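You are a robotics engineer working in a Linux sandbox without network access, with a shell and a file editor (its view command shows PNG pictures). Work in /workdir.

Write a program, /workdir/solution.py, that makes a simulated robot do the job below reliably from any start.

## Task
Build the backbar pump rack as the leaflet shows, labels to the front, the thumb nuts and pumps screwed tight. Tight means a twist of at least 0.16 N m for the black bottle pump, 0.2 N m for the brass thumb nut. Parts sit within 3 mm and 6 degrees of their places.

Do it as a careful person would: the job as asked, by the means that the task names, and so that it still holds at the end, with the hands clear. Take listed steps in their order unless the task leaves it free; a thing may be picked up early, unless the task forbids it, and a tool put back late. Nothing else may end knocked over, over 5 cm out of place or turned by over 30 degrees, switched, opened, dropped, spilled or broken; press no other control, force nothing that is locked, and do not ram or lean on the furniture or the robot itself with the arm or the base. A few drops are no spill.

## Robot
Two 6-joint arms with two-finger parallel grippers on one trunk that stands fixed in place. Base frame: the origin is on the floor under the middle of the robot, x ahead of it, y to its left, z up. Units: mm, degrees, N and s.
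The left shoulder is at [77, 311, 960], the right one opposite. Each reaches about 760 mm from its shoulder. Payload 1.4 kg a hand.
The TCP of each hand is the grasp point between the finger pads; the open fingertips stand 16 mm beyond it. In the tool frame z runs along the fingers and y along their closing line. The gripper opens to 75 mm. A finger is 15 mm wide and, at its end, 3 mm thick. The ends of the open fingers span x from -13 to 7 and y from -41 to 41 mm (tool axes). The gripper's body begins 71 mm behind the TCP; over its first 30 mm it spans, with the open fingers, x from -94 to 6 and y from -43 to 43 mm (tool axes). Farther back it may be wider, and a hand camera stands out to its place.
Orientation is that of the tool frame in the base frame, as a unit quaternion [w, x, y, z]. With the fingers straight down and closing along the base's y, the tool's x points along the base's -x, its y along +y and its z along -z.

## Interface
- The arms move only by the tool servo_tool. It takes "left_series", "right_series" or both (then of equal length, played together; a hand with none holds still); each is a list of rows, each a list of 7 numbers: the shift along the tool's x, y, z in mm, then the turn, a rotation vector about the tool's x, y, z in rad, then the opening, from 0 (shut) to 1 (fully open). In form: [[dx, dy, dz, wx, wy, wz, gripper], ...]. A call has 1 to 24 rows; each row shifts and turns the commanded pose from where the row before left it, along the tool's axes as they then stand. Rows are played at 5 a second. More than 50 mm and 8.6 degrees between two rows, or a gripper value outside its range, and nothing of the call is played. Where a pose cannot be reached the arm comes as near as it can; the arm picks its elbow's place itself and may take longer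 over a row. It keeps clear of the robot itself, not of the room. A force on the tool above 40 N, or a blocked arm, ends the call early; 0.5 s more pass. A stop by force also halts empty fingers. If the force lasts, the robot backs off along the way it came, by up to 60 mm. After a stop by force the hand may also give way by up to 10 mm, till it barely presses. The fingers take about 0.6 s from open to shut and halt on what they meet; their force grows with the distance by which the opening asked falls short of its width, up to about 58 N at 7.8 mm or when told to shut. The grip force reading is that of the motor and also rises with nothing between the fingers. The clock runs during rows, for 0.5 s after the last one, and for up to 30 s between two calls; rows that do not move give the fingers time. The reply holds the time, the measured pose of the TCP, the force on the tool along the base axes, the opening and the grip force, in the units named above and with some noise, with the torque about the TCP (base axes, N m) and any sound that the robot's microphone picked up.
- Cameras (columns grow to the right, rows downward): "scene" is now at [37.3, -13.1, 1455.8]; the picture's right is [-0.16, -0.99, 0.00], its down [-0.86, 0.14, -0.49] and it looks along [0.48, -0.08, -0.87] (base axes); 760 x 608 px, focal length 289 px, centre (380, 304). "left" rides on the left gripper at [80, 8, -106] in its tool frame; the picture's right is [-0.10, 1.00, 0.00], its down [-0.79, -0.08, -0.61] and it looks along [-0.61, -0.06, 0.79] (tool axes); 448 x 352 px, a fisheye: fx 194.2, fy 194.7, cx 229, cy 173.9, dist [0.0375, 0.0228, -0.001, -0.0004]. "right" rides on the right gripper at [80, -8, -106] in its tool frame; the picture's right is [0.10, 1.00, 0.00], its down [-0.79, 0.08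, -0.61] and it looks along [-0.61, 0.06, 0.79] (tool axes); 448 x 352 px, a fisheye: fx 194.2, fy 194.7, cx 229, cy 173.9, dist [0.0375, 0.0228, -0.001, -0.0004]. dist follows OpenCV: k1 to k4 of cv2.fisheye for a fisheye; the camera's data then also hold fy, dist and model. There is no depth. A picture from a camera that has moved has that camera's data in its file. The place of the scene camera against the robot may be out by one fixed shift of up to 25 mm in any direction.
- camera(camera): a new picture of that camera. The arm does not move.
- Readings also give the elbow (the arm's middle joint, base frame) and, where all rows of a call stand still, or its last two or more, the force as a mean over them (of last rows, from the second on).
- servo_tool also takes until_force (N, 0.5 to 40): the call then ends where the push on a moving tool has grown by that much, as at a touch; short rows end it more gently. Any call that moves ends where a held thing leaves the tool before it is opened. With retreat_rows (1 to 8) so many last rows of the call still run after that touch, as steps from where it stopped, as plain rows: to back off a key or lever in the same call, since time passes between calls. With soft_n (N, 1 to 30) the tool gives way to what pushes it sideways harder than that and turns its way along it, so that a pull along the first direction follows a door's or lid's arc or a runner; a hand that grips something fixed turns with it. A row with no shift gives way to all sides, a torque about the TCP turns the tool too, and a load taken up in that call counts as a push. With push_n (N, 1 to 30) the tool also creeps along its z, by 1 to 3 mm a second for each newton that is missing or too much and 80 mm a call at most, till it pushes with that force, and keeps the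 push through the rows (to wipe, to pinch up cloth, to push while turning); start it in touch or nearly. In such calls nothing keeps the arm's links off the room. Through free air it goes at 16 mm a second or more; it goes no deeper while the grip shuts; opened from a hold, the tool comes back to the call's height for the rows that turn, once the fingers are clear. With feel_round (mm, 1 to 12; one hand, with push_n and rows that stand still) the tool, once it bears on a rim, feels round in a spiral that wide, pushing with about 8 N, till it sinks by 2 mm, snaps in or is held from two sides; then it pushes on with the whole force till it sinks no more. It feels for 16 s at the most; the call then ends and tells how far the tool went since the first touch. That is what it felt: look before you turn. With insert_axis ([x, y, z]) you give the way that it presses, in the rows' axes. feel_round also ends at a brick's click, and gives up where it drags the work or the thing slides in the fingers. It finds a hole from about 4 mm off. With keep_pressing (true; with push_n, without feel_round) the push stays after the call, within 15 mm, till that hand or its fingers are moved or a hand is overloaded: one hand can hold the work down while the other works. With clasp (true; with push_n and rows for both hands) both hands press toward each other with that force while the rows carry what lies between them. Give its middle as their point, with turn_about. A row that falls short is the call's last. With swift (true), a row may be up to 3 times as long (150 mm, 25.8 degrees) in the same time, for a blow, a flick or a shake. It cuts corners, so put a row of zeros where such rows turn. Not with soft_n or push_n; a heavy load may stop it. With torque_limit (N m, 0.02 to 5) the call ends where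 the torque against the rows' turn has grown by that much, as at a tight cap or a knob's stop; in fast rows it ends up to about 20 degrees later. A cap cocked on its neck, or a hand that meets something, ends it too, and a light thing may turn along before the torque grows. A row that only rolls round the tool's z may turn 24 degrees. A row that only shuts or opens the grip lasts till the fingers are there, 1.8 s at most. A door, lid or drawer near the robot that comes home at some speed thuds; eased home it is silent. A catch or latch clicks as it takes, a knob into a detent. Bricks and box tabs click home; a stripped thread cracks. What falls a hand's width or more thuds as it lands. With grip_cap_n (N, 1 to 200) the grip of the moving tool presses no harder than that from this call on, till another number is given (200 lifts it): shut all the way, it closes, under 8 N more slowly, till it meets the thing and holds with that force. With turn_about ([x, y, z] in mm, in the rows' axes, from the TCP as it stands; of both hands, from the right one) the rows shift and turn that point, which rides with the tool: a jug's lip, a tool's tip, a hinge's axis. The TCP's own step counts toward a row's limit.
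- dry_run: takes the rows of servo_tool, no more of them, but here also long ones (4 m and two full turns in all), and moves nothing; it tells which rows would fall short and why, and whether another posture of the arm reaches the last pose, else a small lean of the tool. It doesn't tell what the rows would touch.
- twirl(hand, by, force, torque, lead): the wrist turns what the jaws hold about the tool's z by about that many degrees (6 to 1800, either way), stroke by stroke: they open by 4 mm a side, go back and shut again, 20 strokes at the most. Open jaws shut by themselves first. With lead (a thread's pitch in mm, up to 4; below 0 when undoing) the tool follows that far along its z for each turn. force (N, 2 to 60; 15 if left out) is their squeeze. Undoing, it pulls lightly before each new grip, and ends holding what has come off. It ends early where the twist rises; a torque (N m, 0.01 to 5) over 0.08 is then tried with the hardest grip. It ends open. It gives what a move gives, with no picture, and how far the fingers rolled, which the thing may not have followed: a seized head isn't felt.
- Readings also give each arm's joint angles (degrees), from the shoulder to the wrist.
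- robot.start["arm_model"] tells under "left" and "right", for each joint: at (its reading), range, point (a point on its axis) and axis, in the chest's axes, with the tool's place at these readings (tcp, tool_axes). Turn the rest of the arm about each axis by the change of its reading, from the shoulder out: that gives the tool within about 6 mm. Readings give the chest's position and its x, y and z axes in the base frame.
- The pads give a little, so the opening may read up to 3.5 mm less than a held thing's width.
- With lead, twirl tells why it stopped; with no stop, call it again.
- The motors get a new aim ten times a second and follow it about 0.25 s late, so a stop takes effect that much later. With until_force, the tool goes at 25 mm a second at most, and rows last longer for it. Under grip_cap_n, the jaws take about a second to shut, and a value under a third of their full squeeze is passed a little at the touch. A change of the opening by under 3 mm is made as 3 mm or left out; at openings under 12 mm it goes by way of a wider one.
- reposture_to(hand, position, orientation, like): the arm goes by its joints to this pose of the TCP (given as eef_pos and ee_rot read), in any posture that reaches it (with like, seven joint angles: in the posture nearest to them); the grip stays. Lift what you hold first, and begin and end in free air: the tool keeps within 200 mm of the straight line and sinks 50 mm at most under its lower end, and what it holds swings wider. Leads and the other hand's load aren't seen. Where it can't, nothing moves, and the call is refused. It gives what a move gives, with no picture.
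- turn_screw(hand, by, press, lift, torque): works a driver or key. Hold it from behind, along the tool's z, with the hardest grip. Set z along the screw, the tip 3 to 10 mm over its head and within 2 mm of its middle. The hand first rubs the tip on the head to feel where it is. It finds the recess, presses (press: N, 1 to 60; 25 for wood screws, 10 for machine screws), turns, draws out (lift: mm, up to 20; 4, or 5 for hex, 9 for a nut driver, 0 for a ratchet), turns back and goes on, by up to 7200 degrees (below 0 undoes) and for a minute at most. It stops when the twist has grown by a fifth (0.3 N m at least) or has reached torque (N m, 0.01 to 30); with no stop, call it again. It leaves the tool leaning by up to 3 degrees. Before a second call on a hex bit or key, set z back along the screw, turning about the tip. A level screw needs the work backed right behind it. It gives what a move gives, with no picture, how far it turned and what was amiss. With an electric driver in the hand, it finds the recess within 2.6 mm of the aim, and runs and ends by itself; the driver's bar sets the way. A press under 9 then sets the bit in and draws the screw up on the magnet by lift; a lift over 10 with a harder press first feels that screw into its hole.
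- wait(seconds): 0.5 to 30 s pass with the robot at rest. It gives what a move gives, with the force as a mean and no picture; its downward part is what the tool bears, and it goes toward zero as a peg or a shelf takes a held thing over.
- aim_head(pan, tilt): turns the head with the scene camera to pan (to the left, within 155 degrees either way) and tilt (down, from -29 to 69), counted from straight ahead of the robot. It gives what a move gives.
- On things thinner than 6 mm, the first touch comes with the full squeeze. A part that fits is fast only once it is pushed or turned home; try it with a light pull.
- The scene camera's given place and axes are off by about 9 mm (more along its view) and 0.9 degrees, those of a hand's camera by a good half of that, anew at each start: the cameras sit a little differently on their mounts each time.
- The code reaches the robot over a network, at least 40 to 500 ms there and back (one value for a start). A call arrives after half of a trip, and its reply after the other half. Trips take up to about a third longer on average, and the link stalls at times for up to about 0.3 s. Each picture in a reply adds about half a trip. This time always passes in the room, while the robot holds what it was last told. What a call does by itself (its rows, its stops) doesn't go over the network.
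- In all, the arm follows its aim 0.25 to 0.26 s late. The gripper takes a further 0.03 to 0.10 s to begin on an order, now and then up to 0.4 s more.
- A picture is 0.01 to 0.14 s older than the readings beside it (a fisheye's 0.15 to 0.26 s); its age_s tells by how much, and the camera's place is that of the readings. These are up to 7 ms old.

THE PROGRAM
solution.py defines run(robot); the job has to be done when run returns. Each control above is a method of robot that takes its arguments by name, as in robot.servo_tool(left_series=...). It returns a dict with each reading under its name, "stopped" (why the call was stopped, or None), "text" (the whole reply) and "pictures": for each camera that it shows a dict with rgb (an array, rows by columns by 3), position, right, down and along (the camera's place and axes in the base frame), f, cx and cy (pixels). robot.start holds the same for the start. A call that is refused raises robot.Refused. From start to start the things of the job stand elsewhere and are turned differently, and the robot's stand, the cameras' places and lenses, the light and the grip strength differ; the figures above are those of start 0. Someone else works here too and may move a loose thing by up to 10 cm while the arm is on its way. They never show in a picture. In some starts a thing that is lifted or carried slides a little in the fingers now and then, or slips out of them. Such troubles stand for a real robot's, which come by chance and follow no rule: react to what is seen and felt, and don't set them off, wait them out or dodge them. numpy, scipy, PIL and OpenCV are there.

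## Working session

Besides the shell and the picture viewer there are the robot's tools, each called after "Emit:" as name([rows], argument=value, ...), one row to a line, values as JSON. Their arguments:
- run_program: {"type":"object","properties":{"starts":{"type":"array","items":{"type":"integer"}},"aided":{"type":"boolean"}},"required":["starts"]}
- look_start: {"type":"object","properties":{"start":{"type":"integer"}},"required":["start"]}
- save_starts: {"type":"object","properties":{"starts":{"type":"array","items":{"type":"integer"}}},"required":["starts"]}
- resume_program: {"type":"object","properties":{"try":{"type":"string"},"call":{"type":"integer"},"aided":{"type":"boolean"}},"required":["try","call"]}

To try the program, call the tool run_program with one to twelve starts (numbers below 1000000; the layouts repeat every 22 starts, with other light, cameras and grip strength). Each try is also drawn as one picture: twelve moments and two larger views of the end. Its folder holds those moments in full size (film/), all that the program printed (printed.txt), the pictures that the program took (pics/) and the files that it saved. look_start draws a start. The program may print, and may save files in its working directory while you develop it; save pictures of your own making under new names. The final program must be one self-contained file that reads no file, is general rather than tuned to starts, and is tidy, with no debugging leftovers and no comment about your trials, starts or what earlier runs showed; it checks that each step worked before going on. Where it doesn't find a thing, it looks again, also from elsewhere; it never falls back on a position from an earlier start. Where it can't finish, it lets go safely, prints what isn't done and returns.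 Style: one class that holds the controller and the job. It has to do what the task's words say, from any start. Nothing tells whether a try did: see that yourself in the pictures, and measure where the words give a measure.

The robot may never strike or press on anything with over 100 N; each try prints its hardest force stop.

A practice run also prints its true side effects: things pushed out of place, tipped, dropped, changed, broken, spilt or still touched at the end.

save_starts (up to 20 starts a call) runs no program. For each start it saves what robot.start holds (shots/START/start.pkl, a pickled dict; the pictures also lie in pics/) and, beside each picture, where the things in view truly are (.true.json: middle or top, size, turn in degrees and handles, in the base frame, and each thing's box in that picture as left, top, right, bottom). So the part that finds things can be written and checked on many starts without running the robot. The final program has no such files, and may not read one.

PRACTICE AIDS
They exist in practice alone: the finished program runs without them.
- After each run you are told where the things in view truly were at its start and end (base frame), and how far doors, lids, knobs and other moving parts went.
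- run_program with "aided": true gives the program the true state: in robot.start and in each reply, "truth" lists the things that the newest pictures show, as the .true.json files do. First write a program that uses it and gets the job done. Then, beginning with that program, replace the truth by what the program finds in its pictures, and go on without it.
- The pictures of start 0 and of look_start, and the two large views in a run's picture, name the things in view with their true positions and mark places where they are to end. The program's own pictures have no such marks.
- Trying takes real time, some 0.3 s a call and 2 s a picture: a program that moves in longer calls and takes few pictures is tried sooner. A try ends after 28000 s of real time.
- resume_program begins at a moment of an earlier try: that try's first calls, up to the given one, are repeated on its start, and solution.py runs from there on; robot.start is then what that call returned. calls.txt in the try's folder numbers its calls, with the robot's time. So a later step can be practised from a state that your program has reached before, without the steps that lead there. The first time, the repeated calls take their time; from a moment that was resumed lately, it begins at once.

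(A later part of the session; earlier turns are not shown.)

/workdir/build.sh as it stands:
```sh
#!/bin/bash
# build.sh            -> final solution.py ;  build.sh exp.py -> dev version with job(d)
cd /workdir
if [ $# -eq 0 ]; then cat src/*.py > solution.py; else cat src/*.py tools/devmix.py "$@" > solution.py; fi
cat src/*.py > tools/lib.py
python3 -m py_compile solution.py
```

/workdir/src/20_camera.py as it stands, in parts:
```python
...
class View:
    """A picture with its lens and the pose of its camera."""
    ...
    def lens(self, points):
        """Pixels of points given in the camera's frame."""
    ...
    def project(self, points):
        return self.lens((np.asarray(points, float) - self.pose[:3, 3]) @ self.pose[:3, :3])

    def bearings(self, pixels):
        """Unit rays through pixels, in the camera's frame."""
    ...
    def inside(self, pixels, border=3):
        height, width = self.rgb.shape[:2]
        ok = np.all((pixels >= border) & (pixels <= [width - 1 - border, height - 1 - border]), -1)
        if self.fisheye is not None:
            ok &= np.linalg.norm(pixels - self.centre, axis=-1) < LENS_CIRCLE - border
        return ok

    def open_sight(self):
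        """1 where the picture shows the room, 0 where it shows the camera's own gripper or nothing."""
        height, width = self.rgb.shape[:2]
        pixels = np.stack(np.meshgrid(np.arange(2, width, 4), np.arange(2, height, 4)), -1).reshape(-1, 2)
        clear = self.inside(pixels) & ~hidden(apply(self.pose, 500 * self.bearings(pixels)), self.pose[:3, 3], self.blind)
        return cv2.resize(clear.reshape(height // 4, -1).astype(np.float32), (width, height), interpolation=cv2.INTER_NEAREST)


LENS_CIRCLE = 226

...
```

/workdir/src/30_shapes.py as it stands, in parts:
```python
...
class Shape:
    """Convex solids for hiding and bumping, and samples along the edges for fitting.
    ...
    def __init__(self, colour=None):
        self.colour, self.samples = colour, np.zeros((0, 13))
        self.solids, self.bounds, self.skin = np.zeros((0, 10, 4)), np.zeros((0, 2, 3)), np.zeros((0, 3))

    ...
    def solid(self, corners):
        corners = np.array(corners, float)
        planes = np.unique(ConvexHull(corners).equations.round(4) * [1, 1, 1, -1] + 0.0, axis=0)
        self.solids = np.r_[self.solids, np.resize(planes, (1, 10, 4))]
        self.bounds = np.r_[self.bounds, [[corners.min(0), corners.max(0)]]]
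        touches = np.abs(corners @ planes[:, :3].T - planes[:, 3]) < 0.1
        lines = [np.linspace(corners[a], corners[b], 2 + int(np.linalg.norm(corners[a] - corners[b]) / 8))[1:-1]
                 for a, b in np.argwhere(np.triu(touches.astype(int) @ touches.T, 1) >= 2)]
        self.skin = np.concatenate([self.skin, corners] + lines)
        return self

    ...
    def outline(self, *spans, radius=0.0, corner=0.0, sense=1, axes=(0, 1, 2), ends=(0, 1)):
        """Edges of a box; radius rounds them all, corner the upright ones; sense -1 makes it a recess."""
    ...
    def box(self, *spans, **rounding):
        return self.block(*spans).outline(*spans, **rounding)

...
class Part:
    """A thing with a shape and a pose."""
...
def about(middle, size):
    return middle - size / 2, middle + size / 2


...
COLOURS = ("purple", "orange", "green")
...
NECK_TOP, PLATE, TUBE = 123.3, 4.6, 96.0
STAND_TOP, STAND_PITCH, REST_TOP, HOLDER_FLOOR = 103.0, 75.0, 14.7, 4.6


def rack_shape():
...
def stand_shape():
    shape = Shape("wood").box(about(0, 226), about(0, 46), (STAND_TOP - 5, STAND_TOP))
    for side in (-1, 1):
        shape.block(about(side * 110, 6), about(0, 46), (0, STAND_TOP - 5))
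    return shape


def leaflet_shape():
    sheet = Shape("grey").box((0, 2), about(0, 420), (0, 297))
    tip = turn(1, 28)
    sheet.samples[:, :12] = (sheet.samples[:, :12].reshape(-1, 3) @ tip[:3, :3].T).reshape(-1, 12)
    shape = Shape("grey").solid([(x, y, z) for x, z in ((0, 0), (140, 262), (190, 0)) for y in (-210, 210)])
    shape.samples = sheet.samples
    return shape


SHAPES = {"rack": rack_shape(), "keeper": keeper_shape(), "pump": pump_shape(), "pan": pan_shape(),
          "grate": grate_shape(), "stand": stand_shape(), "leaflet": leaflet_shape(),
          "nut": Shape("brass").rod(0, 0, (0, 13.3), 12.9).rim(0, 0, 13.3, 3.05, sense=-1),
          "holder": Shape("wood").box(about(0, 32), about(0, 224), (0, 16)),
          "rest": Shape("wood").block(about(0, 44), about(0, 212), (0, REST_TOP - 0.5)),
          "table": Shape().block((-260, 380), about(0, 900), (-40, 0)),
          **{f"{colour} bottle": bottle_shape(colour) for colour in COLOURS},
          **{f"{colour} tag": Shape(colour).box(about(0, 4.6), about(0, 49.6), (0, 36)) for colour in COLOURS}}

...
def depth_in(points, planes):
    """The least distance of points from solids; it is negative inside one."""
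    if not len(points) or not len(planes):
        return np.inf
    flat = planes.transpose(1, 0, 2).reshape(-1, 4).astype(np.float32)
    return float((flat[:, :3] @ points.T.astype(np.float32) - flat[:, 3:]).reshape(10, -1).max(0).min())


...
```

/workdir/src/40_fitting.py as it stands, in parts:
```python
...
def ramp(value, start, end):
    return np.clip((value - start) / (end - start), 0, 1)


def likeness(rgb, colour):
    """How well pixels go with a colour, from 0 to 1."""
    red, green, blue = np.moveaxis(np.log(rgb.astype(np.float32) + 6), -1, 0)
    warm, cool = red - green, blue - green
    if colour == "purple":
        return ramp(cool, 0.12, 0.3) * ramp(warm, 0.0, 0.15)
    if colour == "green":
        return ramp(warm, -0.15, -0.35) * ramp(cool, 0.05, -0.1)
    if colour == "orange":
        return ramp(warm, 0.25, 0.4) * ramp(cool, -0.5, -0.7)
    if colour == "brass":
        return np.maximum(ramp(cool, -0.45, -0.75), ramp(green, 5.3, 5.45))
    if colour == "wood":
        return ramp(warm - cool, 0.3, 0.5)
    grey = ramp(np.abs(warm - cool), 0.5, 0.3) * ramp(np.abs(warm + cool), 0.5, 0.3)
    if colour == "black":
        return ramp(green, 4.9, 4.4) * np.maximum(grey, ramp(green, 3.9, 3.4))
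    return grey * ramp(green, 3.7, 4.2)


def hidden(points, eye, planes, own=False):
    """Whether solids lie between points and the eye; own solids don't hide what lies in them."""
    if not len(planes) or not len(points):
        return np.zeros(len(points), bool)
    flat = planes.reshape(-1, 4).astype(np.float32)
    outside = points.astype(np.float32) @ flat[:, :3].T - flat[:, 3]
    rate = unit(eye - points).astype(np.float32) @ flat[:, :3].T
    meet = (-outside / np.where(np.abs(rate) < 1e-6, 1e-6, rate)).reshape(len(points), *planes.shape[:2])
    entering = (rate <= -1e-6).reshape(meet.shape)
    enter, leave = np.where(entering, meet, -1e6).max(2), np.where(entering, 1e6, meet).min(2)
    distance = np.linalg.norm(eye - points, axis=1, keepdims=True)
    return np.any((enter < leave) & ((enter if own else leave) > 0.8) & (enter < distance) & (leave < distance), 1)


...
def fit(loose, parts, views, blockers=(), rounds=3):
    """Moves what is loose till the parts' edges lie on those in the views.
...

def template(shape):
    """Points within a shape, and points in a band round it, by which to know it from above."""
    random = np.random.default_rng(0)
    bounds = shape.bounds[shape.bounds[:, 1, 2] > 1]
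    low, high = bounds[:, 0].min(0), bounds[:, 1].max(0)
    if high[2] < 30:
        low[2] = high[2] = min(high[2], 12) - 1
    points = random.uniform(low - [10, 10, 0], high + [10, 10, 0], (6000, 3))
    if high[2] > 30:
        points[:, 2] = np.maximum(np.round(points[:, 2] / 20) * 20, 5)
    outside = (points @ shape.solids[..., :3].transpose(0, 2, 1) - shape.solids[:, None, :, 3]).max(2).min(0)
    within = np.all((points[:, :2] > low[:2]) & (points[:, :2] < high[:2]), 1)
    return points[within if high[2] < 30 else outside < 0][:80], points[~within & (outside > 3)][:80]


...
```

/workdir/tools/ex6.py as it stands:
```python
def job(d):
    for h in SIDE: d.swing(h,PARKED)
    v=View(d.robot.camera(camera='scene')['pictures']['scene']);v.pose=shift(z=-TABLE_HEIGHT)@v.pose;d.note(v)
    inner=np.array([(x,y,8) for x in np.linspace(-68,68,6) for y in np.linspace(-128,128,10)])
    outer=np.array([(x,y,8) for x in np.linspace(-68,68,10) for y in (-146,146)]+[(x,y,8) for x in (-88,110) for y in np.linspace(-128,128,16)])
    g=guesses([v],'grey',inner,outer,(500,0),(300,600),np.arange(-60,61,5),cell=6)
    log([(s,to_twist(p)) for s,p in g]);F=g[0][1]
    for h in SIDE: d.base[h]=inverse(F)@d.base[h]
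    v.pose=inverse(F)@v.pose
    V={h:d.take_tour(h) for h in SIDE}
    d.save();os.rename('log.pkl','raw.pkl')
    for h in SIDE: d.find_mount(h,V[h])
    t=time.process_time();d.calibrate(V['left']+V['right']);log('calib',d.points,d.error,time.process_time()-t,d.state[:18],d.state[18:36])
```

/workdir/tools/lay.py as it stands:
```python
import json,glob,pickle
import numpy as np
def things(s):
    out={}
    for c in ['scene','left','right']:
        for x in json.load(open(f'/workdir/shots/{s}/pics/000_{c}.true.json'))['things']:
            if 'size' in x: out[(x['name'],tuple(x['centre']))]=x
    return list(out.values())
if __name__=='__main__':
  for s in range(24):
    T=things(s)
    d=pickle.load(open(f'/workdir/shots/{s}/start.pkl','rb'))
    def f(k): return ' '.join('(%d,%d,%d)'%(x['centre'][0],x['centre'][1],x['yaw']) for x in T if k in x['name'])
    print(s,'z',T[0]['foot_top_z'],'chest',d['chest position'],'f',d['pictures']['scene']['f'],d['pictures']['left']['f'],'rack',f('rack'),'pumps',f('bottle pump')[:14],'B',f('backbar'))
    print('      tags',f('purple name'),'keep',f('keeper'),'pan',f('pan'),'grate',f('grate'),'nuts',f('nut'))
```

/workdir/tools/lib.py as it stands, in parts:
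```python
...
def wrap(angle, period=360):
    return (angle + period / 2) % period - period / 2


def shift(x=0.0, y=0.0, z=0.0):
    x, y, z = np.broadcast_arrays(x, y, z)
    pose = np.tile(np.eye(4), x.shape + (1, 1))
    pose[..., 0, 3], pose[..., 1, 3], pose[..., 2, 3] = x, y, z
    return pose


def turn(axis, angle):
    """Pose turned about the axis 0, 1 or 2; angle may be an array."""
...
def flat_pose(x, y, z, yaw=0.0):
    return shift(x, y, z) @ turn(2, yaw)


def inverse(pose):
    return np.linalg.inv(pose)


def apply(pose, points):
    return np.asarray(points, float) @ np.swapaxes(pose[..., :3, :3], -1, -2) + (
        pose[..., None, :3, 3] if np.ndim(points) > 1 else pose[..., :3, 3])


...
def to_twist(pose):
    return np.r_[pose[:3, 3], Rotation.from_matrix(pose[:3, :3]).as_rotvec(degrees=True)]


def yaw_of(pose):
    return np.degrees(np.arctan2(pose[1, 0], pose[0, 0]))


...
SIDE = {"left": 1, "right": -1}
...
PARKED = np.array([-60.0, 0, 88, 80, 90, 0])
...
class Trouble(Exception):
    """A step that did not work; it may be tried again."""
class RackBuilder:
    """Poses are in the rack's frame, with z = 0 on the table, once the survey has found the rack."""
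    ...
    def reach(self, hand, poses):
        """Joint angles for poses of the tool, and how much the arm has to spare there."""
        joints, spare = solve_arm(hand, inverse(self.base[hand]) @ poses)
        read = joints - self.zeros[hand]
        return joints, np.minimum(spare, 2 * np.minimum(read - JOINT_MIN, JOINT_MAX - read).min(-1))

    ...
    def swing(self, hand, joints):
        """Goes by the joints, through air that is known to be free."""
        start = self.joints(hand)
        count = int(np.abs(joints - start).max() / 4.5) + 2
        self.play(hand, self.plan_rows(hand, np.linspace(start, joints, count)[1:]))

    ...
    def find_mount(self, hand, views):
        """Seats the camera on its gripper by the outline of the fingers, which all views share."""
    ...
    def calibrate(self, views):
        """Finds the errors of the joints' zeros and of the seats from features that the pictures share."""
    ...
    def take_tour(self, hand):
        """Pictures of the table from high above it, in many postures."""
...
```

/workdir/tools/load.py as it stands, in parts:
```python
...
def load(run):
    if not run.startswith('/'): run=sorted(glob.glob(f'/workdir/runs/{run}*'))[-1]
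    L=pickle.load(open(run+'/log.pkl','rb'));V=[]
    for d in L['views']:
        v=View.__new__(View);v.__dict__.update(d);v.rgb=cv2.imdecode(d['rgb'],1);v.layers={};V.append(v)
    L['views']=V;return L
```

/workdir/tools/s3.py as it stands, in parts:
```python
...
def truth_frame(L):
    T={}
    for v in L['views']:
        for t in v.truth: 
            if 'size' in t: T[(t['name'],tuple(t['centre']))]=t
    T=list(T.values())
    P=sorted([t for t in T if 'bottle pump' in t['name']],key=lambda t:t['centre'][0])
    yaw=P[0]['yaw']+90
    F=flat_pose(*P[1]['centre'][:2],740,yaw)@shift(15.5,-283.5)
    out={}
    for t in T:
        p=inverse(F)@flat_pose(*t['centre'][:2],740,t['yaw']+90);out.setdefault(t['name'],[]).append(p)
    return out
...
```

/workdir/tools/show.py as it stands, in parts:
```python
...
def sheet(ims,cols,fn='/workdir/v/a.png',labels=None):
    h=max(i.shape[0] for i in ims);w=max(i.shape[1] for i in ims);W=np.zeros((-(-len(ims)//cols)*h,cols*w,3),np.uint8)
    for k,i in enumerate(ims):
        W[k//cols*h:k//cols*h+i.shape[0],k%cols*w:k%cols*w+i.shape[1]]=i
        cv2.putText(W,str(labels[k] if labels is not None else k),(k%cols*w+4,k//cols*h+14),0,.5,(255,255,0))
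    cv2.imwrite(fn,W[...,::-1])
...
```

View /workdir/v/a.png

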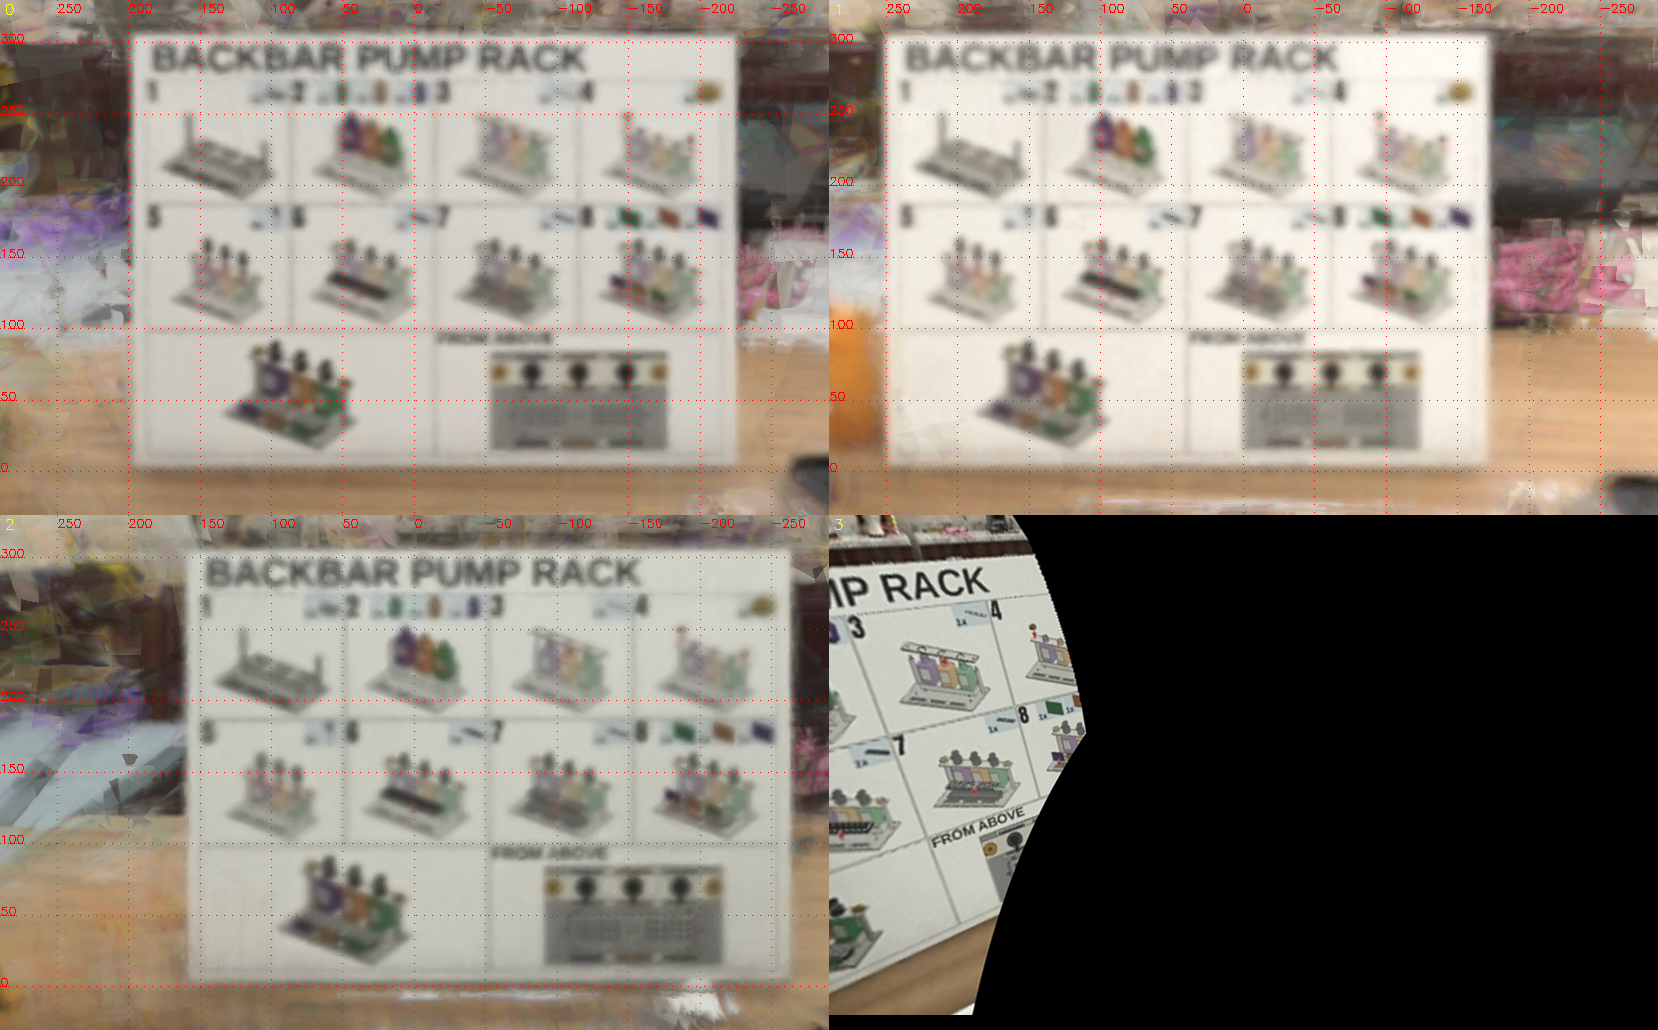

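```bash
cd /workdir; python3 - <<'E'
import re
p='src/40_fitting.py';s=open(p).read()
a=s.index('    if colour == "purple":');b=s.index('def hidden(')
s=s[:a]+'''    if colour == "purple":
        return ramp(cool, -0.05, 0.25) * ramp(warm, 0.08, 0.22)
    if colour == "green":
        return ramp(warm, 0.0, -0.25) * ramp(cool, -0.1, -0.25)
    if colour == "orange":
        return ramp(warm - cool, 0.72, 1.0) * ramp(warm, 0.27, 0.35)
    if colour == "brass":
        return np.maximum(ramp(cool + 1.5 * warm, -0.1, -0.3) * ramp(warm, -0.15, -0.05), 0.5 * ramp(green, 5.4, 5.5))
    if colour == "wood":
        return ramp(warm - cool, 0.25, 0.45)
    grey = ramp(np.hypot(warm, cool), 0.3, 0.17)
    if colour == "black":
        return ramp(green, 4.9, 4.4) * np.maximum(grey, ramp(green, 4.1, 3.6))
    return grey * (ramp(green, 4.3, 4.9) if colour == "white" else ramp(green, 3.7, 4.2))


'''+s[b:]
a=s.index('def template(shape)')
s=s[:a]+'''def tint(points, views, colour, blockers):
    """How well each point goes with a colour, over the views that show it, and how much was seen of it."""
    planes = [b.planes(-0.5) for b in blockers]
    total, weights = np.zeros((2, len(points)))
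    for view in views:
        pixels, eye = view.project(points), view.pose[:3, 3]
        seen = np.flatnonzero(view.inside(pixels))
        seen = seen[~hidden(points[seen], eye, np.concatenate(planes + [view.blind]))]
        column, row = np.rint(pixels[seen]).astype(int).T
        weight = 1e5 / np.sum((points[seen] - eye) ** 2, 1)
        total[seen] += weight * likeness(view.rgb[row, column], colour)
        weights[seen] += weight
    return total / (weights + 0.01), weights


def grid(*axes):
    return np.array(list(itertools.product(*map(np.atleast_1d, axes))), float)


@functools.cache
def template(shape):
    """Points within a shape, and points in a band round it, by which to know it from above."""
    if shape is SHAPES["rack"]:
        along, across = np.linspace(-128, 128, 14), np.linspace(-68, 68, 7)
        return grid(across, along, 8), np.r_[grid(across, (-146, 146), 8), grid((-88, 110), along, 8)]
    if shape is SHAPES["leaflet"]:
        tip, heights = turn(1, LEAFLET_LEAN), (30, 90, 150, 280)
        return (apply(tip, grid(0, np.linspace(-198, 198, 9), heights)),
                apply(tip, np.r_[grid(0, (-224, 224), heights), grid(0, np.linspace(-198, 198, 6), 325)]))
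    random = np.random.default_rng(0)
    bounds = shape.bounds[shape.bounds[:, 1, 2] > 1]
    low, high = bounds[:, 0].min(0), bounds[:, 1].max(0)
    flat = high[2] < 30
    points = random.uniform(low - [10, 10, 0], high + [10, 10, 0], (6000, 3))
    points[:, 2] = min(high[2], 12) - 1 if flat else np.clip(np.round(points[:, 2] / 15) * 15, 15, high[2] - 4)
    outside = (points @ shape.solids[..., :3].transpose(0, 2, 1) - shape.solids[:, None, :, 3]).max(2).min(0)
    within = np.all((points[:, :2] > low[:2]) & (points[:, :2] < high[:2]), 1)
    return points[within if flat else outside < 0][:80], points[~within & (outside > 3)][:80]


def guesses(views, shape, height, known, middle, reach, yaws, count=4, cell=4):
    """The likeliest upright poses of a shape at a height, by its colour in what the known parts leave of the views."""
    inner, outer = (points + height * Z for points in template(shape))
    margin = int(np.linalg.norm(np.r_[inner, outer][:, :2], axis=1).max() / cell) + 2
    size = (2 * np.asarray(reach) / cell).astype(int) + 1
    xs, ys = (middle[i] - reach[i] + cell * np.arange(-margin, size[i] + margin) for i in (0, 1))
    masks = [(likeness(view.rgb, shape.colour), view.open_sight(known)) for view in views]

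    @functools.cache
    def level(z):
        cells = np.stack(np.broadcast_arrays(xs[:, None], ys, z), -1).astype(np.float32)
        total, weights = 0.01, 0.1
        for view, (like, clear) in zip(views, masks):
            pixels = view.project(cells).astype(np.float32)
            weight = cv2.remap(clear, pixels, None, cv2.INTER_NEAREST) * 1e5 / np.sum((cells - view.pose[:3, 3]) ** 2, -1)
            total, weights = total + weight * cv2.remap(like, pixels, None, cv2.INTER_LINEAR), weights + weight
        return (total / weights).astype(np.float32)

    def mean_at(points):
        cells = np.rint(points[:, :2] / cell).astype(int) + margin
        return sum(level(round(z))[i:i + size[0], j:j + size[1]] for (i, j), z in zip(cells, points[:, 2])) / len(points)

    score = np.array([mean_at(apply(turn(2, yaw), inner)) - mean_at(apply(turn(2, yaw), outer)) for yaw in yaws])
    found, apart = [], int(24 / cell)
    for _ in range(count):
        k, i, j = np.unravel_index(score.argmax(), score.shape)
        found.append((score[k, i, j], flat_pose(xs[i + margin], ys[j + margin], height, yaws[k])))
        score[:, max(i - apart, 0):i + apart + 1, max(j - apart, 0):j + apart + 1] = -1
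    return found


'''
open(p,'w').write(s)
p='src/20_camera.py';s=open(p).read()
a=s.index('    def open_sight(self)');b=s.index('LENS_CIRCLE = 226')
s=s[:a]+'''    def open_sight(self, known=()):
        """1 where the picture shows the room, 0 where it shows known parts, the camera's own gripper or nothing."""
        height, width = self.rgb.shape[:2]
        pixels = np.stack(np.meshgrid(np.arange(2, width, 4), np.arange(2, height, 4)), -1).reshape(-1, 2)
        clear = self.inside(pixels) & ~hidden(apply(self.pose, 500 * self.bearings(pixels)), self.pose[:3, 3], self.blind)
        clear = cv2.resize(clear.reshape(height // 4, -1).astype(np.float32), (width, height), interpolation=cv2.INTER_NEAREST)
        for part in known:
            for points in part.shape.wires:
                local = apply(inverse(self.pose) @ part.pose, points)
                if local[:, 2].min() > 0:
                    cv2.fillConvexPoly(clear, cv2.convexHull(np.rint(self.lens(local).clip(-2000, 2000)).astype(np.int32)), 0)
        return clear


'''+s[b:]
open(p,'w').write(s)
p='src/30_shapes.py';s=open(p).read()
s=s.replace("self.colour, self.samples = colour, np.zeros((0, 13))","self.colour, self.samples, self.wires = colour, np.zeros((0, 13)), []")
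s=s.replace("        self.skin = np.concatenate([self.skin, corners] + lines)\n","        self.wires.append(np.concatenate([corners] + lines))\n        self.skin = np.concatenate(self.wires)\n")
a=s.index('def leaflet_shape');b=s.index('SHAPES = {')
s=s[:a]+'''def leaflet_shape():
    shape, tip = Shape("white").outline((0, 0), about(0, 421), (3, 306), axes=(1, 2)), turn(1, LEAFLET_LEAN)
    shape.samples[:, :12] = (shape.samples[:, :12].reshape(-1, 3) @ tip[:3, :3].T).reshape(-1, 12)
    return shape.solid([(x, y, z) for x, z in ((0, 0), (153, 265), (160, 265), (160, 0)) for y in (-210, 210)])


'''+s[b:]
s=s.replace("103.0, 75.0, 14.7, 4.6\n","103.0, 75.0, 14.7, 4.6\nLEAFLET_LEAN = 30.0\n")
s=s.replace('''Shape("wood").box(about(0, 226), about(0, 46), (STAND_TOP - 5, STAND_TOP))''','''Shape("wood").box(about(0, 226), about(0, 46), (STAND_TOP - 5, STAND_TOP))''')
open(p,'w').write(s)
E
cat > src/60_survey.py <<'E'
    # -------------------------------------------------------------- finding things

    def reframe(self, pose, views):
        """Makes a pose the origin."""
        for hand in SIDE:
            self.base[hand] = inverse(pose) @ self.base[hand]
        for thing in list(views) + list(self.parts.values()):
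            thing.pose = inverse(pose) @ thing.pose

    def others(self, *names):
        return [part for name, part in self.parts.items() if name not in names]

    def find(self, name, views, height=0.0, middle=(40, 0), reach=(280, 440), yaws=None):
        """Looks for a part that stands upright at a height, wherever no other part is."""
        shape, others = SHAPES[name.rstrip(" 123")], self.others(name)
        length, width = np.ptp(shape.skin, axis=0)[[1, 0]]
        yaws = np.arange(0, 180, 4 if length > 100 else 15 if length > 1.5 * width else 22.5) if yaws is None else yaws
        known = [part for part in others if part.shape.colour]
        best, most = None, 0
        for score, pose in guesses(views, shape, height, known, middle, reach, yaws):
            part = Part(name, shape, pose)
            (share,), (count,), _ = fit([([part], pose, [3, 3, 1, 0, 0, 2 + 400 / length])], [part], views, others)
            core = apply(part.pose, template(shape)[0])
            free = all(depth_in(core, other.planes()) > -1 for other in known)
            self.say("guess", name, score, share, count, free, to_twist(part.pose))
            if free and score > 0.08 and share > 0.18 and score * share > most:
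                best, most = part, score * share
        if best is None:
            raise Trouble(f"the {name} is not in sight")
        self.parts[name] = best
        self.find_front(best, views)
        return best

    def find_front(self, part, views):
        """Turns a part so that its label or nozzle is at its front."""
        if "bottle" in part.name:
            turns, colour, mark = np.arange(0, 360, 90), "white", grid(-24, np.linspace(-12, 12, 5), np.linspace(32, 72, 7))
        elif "pump" in part.name:
            turns, colour, mark = np.arange(0, 360, 10), "black", grid(np.linspace(-27, -19, 4), (-2, 2), 42)
        else:
            return
        poses = part.pose @ turn(2, turns)
        blockers = self.others(part.name) + [part] * (colour == "white")
        like, seen = (a.reshape(len(turns), -1) for a in tint(apply(poses, mark).reshape(-1, 3), views, colour, blockers))
        score = (np.sum(like * seen, 1) + 0.3) / (seen.sum(1) + 1.5)
        self.say("front", part.name, score[:12], seen.sum(1)[:4])
        part.pose = poses[score.argmax()]
        fit([([part], part.pose, [1, 1, 0.5, 0, 0, 4])], [part], views, self.others(part.name))

    def scene_view(self):
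        view = View(self.robot.camera(camera="scene")["pictures"]["scene"])
        view.pose = self.base["left"] @ view.pose
        return view

    def set_support(self, name, carried, views):
        """Puts the stand or the holder under the row of three that it carries."""
        row = np.array([self.parts[n].pose[:2, 3] for n in carried])
        along = np.linalg.svd(row - row.mean(0))[2][0]
        pose = flat_pose(*row.mean(0), 0, wrap(np.degrees(np.arctan2(along[1], along[0])) - 90 * (name == "holder"), 180))
        self.parts[name] = Part(name, SHAPES[name], pose)

    def survey(self):
        for hand in SIDE:
            self.swing(hand, PARKED)
        scene = self.scene_view()
        score, pose = guesses([scene], SHAPES["rack"], 0, [], (500, 0), (300, 600), np.arange(-60, 61, 5), 1, 6)[0]
        self.reframe(pose, [])
        tours = {hand: self.take_tour(hand) for hand in SIDE}
        for hand in SIDE:
            self.find_mount(hand, tours[hand])
        views = tours["left"] + tours["right"]
        self.calibrate(views)
        self.find_all(views)

    def find_all(self, views):
        rack = Part("rack", SHAPES["rack"], guesses(views, SHAPES["rack"], 0, [], (0, 0), (70, 70), np.arange(-12, 13, 2), 1)[0][1])
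        for spread in ([5, 5, 7, 0.5, 0.7, 1.5], [1, 1, 1, 0.5, 0.5, 0.5]):
            share = fit([([rack], rack.pose, spread)], [rack], views)[0][0]
        self.say("rack", share)
        if share < 0.4:
            raise Trouble("the rack is not in sight")
        self.parts = {"rack": rack}
        self.reframe(rack.pose, views)
        self.parts["table"] = Part("table", SHAPES["table"], shift(z=TABLE_SKIN))
        self.find("leaflet", views, 0, (150, 0), (60, 120), np.arange(-12, 13, 3))
        pumps, tags = [f"pump {n}" for n in (1, 2, 3)], [f"{colour} tag" for colour in COLOURS]
        for name in pumps:
            self.find(name, views, STAND_TOP, yaws=np.arange(0, 360, 45))
        self.set_support("stand", pumps, views)
        for colour in COLOURS:
            self.find(f"{colour} bottle", views, yaws=np.arange(0, 90, 22.5))
        keeper = self.find("keeper", views, REST_TOP)
        self.parts["rest"] = Part("rest", SHAPES["rest"], keeper.pose @ shift(z=-REST_TOP))
        for name in ("pan", "grate"):
            self.find(name, views)
        for name in tags:
            self.find(name, views, HOLDER_FLOOR)
        self.set_support("holder", tags, views)
        for name in ("nut 1", "nut 2"):
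            self.find(name, views, yaws=[0])

    def say(self, *words):
        pass
E
sed -i 's/^LEAFLET_LEAN = 30.0/LEAFLET_LEAN, TABLE_SKIN = 30.0, 4.2/' src/30_shapes.py
./build.sh tools/ex6.py
cat > tools/s5.py <<'E'
from s3 import *
def builder(L):
    d=RackBuilder.__new__(RackBuilder);S=L['state'];d.__dict__.update(S[0]);d.parts={};d.held=dict.fromkeys(SIDE);d.reply=S[3];return d
NAMES={'bottle':'%s backbar bottle','tag':'%s name tag','keeper':'white keeper plate','pan':'black drip pan','grate':'steel drip grate','pump':'black bottle pump','nut':'brass thumb nut','holder':'wooden tag holder'}
def compare(d,T):
    for n,p in d.parts.items():
        k=[v for k,v in NAMES.items() if k in n]
        if not k: print(n,to_twist(p.pose));continue
        k=k[0]%n.split()[0] if '%' in k[0] else k[0]
        t=min(T[k],key=lambda t:np.linalg.norm(t[:2,3]-p.pose[:2,3]))
        print('%14s'%n,(p.pose-t)[:3,3],round(wrap(yaw_of(p.pose)-yaw_of(t),180 if n in('keeper','pan','grate') else 360),1))
if __name__=='__main__':
  for run in sys.argv[2:]:
    L=load(run);V=L['views'][1:19];T=truth_frame(L);d=builder(L)
    if sys.argv[1]=='v': d.say=lambda *w:print(*[round(float(x),2) if isinstance(x,(float,np.floating)) else x for x in w])
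    t=time.time();d.find_all(V);print(time.time()-t);compare(d,T)
E
cd tools; python3 s5.py v 011_start0 | awk '!/guess/ || c[$2$3]++<2' | head -90
```

```text
rack 0.78
guess leaflet 0.54 0.81 874.46 True [155.66 -14.02  -0.86   0.     0.    -0.16]
guess leaflet 0.44 0.81 873.27 True [156.05 -14.02  -0.8    0.     0.    -0.16]
guess leaflet 0.4 0.39 414.36 True [149.5    6.15   0.12  -0.     0.    -6.22]
guess leaflet 0.39 0.37 393.59 True [141.48 -33.69  -0.56   0.    -0.     8.47]
guess pump 1 0.6 0.48 742.59 True [-90.7  283.55 102.53   0.     0.   -46.73]
guess pump 1 0.58 0.51 967.85 True [-15.16 283.94 102.21  -0.     0.   -19.93]
front pump 1 [0.44 0.43 0.53 0.5  0.44 0.43 0.44 0.34 0.33 0.25 0.16 0.16] [80.27 81.   81.12 81.05]
guess pump 2 0.6 0.48 742.59 True [-90.7  283.55 102.53   0.     0.   -46.73]
guess pump 2 0.57 0.53 1010.73 True [ 59.8  283.87 102.3   -0.     0.   -22.87]
front pump 2 [0.37 0.44 0.45 0.5  0.6  0.55 0.46 0.35 0.24 0.13 0.07 0.04] [70.06 70.53 70.8  70.87]
guess pump 3 0.6 0.48 742.59 True [-90.7  283.55 102.53   0.     0.   -46.73]
guess pump 3 0.32 0.12 33.42 False [ 318.64 -228.24  103.23   -0.      0.     -1.09]
front pump 3 [0.35 0.43 0.42 0.46 0.39 0.42 0.55 0.52 0.46 0.45 0.4  0.33] [54.48 54.93 55.3  55.59]
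guess purple bottle 0.33 0.68 869.75 True [-57.08 198.92  -1.33   0.     0.    58.14]
guess purple bottle 0.23 0.2 266.91 True [-40.62 211.07  -1.7   -0.    -0.    13.51]
front purple bottle [0.85 0.05 0.65 0.04] [209.16  53.2   14.94 150.83]
guess orange bottle 0.29 0.43 360.76 True [ -3.67 361.71  -1.35  -0.     0.    93.99]
guess orange bottle 0.23 0.14 125.35 True [ 15.86 360.94  -0.62   0.    -0.   -12.13]
front orange bottle [0.01 0.2  0.01 0.71] [32.84  0.   48.06 94.93]
guess green bottle 0.43 0.67 892.21 True [174.62 325.79  -1.14  -0.     0.    23.07]
guess green bottle 0.3 0.27 340.88 True [149.41 321.54   0.82  -0.     0.    85.34]
front green bottle [0.01 0.71 0.2  0.85] [96.65 77.38  0.   72.63]
guess keeper 0.56 0.88 2272.51 True [ -25.8  -203.21   13.07    0.      0.     88.97]
guess keeper 0.5 0.63 1635.98 False [  46.02 -204.5    13.08    0.      0.     88.96]
guess keeper 0.46 0.36 984.26 True [   8.26 -203.85   13.46    0.      0.     88.99]
guess keeper 0.43 0.39 938.89 True [ -52.   -202.76   13.66    0.      0.     89.  ]
guess pan 0.51 0.9 433.84 True [  57.29 -289.08   -1.92   -0.     -0.     92.41]
guess pan 0.42 0.5 260.14 True [  81.   -288.07   -1.9    -0.     -0.     92.39]
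guess pan 0.38 0.43 227.54 True [ 110.06 -286.81   -1.83   -0.     -0.     92.46]
guess pan 0.34 0.68 329.22 True [  39.56 -289.82   -1.85   -0.     -0.     92.3 ]
guess grate 0.48 0.77 830.54 True [  32.65 -373.89   -1.79   -0.     -0.     80.5 ]
guess grate 0.4 0.46 509.7 True [  57.04 -377.99   -1.98   -0.     -0.     80.46]
guess grate 0.36 0.46 454.34 True [   0.98 -368.61   -2.03   -0.     -0.     80.54]
guess grate 0.3 0.45 430.82 True [ -23.04 -364.49   -1.91   -0.     -0.     80.49]
guess purple tag 0.56 0.5 393.75 True [-170.52   66.68    4.57    0.     -0.     -5.12]
guess purple tag 0.29 0.21 169.12 True [-172.31   33.98    3.53   -0.     -0.     -4.89]
guess orange tag 0.45 0.36 286.74 True [-176.58   -5.03    5.16   -0.     -0.     -4.62]
guess orange tag 0.25 0.21 163.06 True [-174.6    14.56    5.07   -0.      0.    175.35]
guess green tag 0.45 0.43 311.05 True [-164.44  138.33    4.79    0.     -0.     -4.68]
guess green tag 0.22 0.23 135.69 False [-166.25  108.33    4.24   -0.     -0.     -4.18]
guess nut 1 0.74 0.71 310.04 True [-174.6  -128.41   -0.75   -0.      0.      0.  ]
guess nut 1 0.63 0.54 202.49 True [-130.89 -333.19   -0.75    0.      0.      0.  ]
guess nut 2 0.63 0.54 202.49 True [-130.89 -333.19   -0.75    0.      0.      0.  ]
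guess nut 2 0.09 0.71 304.89 False [-174.61 -128.36   -0.76    0.      0.      0.03]
14.77300477027893
rack [ 0.  0. -0. -0.  0.  0.]
table [0.  0.  4.2 0.  0.  0. ]
leaflet [155.66 -14.02  -0.86   0.     0.    -0.16]
        pump 1 [  0.19   0.5  102.2 ] 0.4
        pump 2 [  0.25   0.47 102.36] 4.6
        pump 3 [ -0.14   0.11 102.53] 1.6
stand [-15.4  283.86   0.     0.     0.     0.14]
 purple bottle [-5.56  0.44 -1.39] -179.8
 orange bottle [-5.96  0.51 -1.53] 3.6
  green bottle [-4.8   0.26 -1.2 ] 178.6
        keeper [-5.3  -0.71 13.07] -0.0
rest [ -25.8  -203.21   -1.63    0.      0.     88.97]
           pan [-5.21 -0.58 -1.92] -0.6
         grate [-5.85 -0.39 -1.79] 0.5
    purple tag [-6.02 -0.82  4.57] -0.1
    orange tag [-6.08 -0.53  5.16] 0.4
     green tag [-5.94 -1.17  4.79] 0.3
        holder [-6.01 -0.84  0.  ] 0.2
         nut 1 [-5.1  -0.91 -0.75] -12.0
         nut 2 [-5.39 -0.69 -0.75] 28.0
```

```bash
cd /workdir/tools; sed -i 's/@shift(15.5,-283.5)/@shift(15.5+5.6,-283.5)/; s/p=inverse(F)@flat_pose(\*t\[.centre.\]\[:2\],740,t\[.yaw.\]+90);/p=inverse(F)@flat_pose(*t["centre"][:2],740,t["yaw"]+90)@shift(5.6*("bottle pump" in t["name"]));/' s3.py; cat > s6.py <<'E'
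from s5 import *
def face(V,F,ys,zs,scale=5):
    a=np.arange(zs[1],zs[0],-1/scale);b=np.arange(ys[1],ys[0],-1/scale)
    G=apply(F,np.stack(np.broadcast_arrays(0.,b[None],a[:,None]),-1).reshape(-1,3)).reshape(len(a),len(b),3)
    return cv2.remap(V.rgb,V.project(G).astype(np.float32),None,cv2.INTER_CUBIC)
ims=[];lab=[]
for run in ('011_start0','011_start5','011_start18'):
    L=load(run);V=L['views'][1:19];T=truth_frame(L);d=builder(L);d.find_all(V);compare(d,T) if run!='011_start0' else 0
    pickle.dump((V,T,d.parts,d.base,d.zeros,d.mount),open(f'../v/{run}.pkl','wb'))
    for c in COLOURS:
        p=d.parts[c+' bottle'];t=T[c+' backbar bottle'][0]
        base=p.pose@turn(2,90*round(wrap(yaw_of(t)-yaw_of(p.pose))/90))
        for k in (0,180):
            F=base@turn(2,k)@shift(-23.3);best=None
            for v in V:
                pts=apply(F,grid(-.5,(-15,0,15),(25,50,75)));e=v.pose[:3,3]-pts[4];q=-(e@F[:3,0])/np.linalg.norm(e)**2
                if v.inside(v.project(pts)).all() and not hidden(pts,v.pose[:3,3],np.concatenate([b.planes(-.5) for b in d.parts.values()]+[v.blind])).any() and q>0 and(best is None or q>best[0]): best=q,v
            ims.append(face(best[1],F,(-26,26),(0,100),4) if best else np.zeros((400,208,3),np.uint8));lab.append(f'{c} {k}')
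sheet(ims,9,labels=lab)
E
rm -f ../v/a.png; python3 s6.py
```

```text
rack [ 0. -0.  0. -0. -0. -0.]
table [0.  0.  4.2 0.  0.  0. ]
leaflet [135.73  39.72  -0.08  -0.     0.     1.25]
        pump 1 [ -0.29  -0.28 102.14] 13.6
        pump 2 [  0.02  -0.29 101.82] -21.1
        pump 3 [ -0.21  -0.51 101.88] -39.7
stand [-15.66 283.14   0.     0.     0.     0.09]
 purple bottle [-0.43 -0.44 -1.65] 179.5
 orange bottle [-0.31  0.35 -1.38] 179.4
  green bottle [-0.5   0.14 -1.83] -29.8
        keeper [ 0.05 -0.   13.28] 0.2
rest [ -25.05 -186.5    -1.42   -0.     -0.     87.23]
           pan [ 0.49 -0.59 -2.22] -0.0
         grate [ 0.03  0.13 -1.7 ] -0.2
    purple tag [-0.15 -0.72  4.18] -179.9
    orange tag [ 2.63 -4.09  4.49] 179.3
     green tag [-0.06 -0.43  4.35] -179.9
        holder [ 0.81 -2.08  0.  ] 1.6
         nut 1 [ 0.57 -0.53 -1.13] -5.0
         nut 2 [ 0.21 -0.56 -1.06] 13.0
rack [0. 0. 0. 0. 0. 0.]
table [0.  0.  4.2 0.  0.  0. ]
leaflet [136.07 -52.13  -0.23  -0.     0.     0.84]
        pump 1 [ -0.27   1.1  102.24] 16.0
        pump 2 [  0.49   1.12 101.73] 1.2
        pump 3 [  0.22   1.43 101.67] 2.0
stand [-15.35 284.72   0.     0.     0.     0.01]
 purple bottle [-1.15  1.54 -1.02] -0.7
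 orange bottle [-0.47  0.39 -1.49] 0.1
  green bottle [-1.09  1.2  -0.97] -179.3
        keeper [-0.26 -1.24 13.2 ] -0.2
rest [ -19.94 -181.6    -1.5    -0.     -0.     90.75]
           pan [-0.48 -2.11 -1.01] 0.2
         grate [-0.53 -2.59 -1.4 ] 0.1
    purple tag [-1.34 -0.33  3.81] 179.7
    orange tag [-1.01 -0.77  2.27] 179.1
     green tag [-1.21 -0.42  3.7 ] -179.9
        holder [-1.42 -0.27  0.  ] -0.4
         nut 1 [-0.72 -0.91 -0.72] 14.0
         nut 2 [-0.62 -1.77 -0.32] 16.0
```

View /workdir/v/a.png

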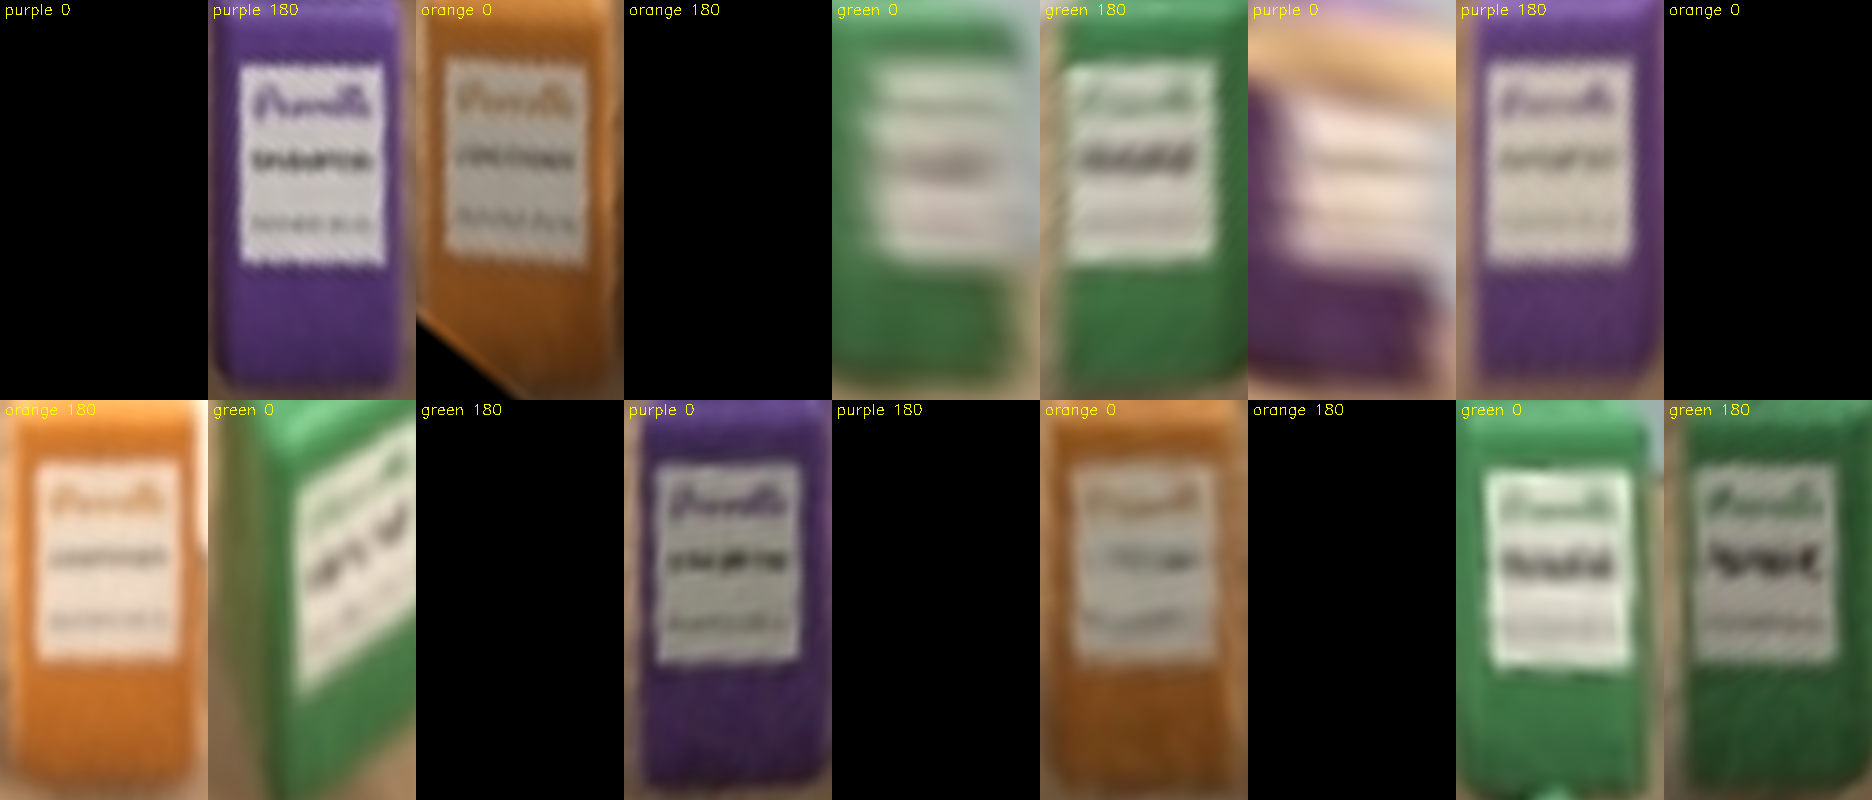

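```bash
cd /workdir/tools
python3 - <<'E'
from lay import things
seen={}
for s in range(22):
    for t in things(s): seen.setdefault(t['name'],set()).add((tuple(t['size']),t['centre'][2]))
for k,v in seen.items(): print(k,list(v)[:3])
E
```

```text
purple backbar bottle [((48.0, 48.0, 123.0), 801.0)]
purple name tag [((50.0, 5.0, 36.0), 763.0)]
orange backbar bottle [((48.0, 48.0, 123.0), 801.0)]
orange name tag [((50.0, 5.0, 36.0), 763.0)]
green backbar bottle [((48.0, 48.0, 123.0), 801.0)]
green name tag [((50.0, 5.0, 36.0), 763.0)]
white keeper plate [((270.0, 40.0, 5.0), 756.0)]
black drip pan [((200.0, 49.0, 16.0), 748.0)]
steel drip grate [((188.0, 40.0, 25.0), 752.0)]
black bottle pump [((32.0, 44.0, 139.0), 816.0)]
brass thumb nut [((26.0, 25.0, 13.0), 746.0)]
wooden tag holder [((224.0, 32.0, 16.0), 748.0)]
wooden plate rest [((44.0, 212.0, 14.0), 747.0)]
steel pump rack [((270.0, 150.0, 122.0), 801.0)]
```

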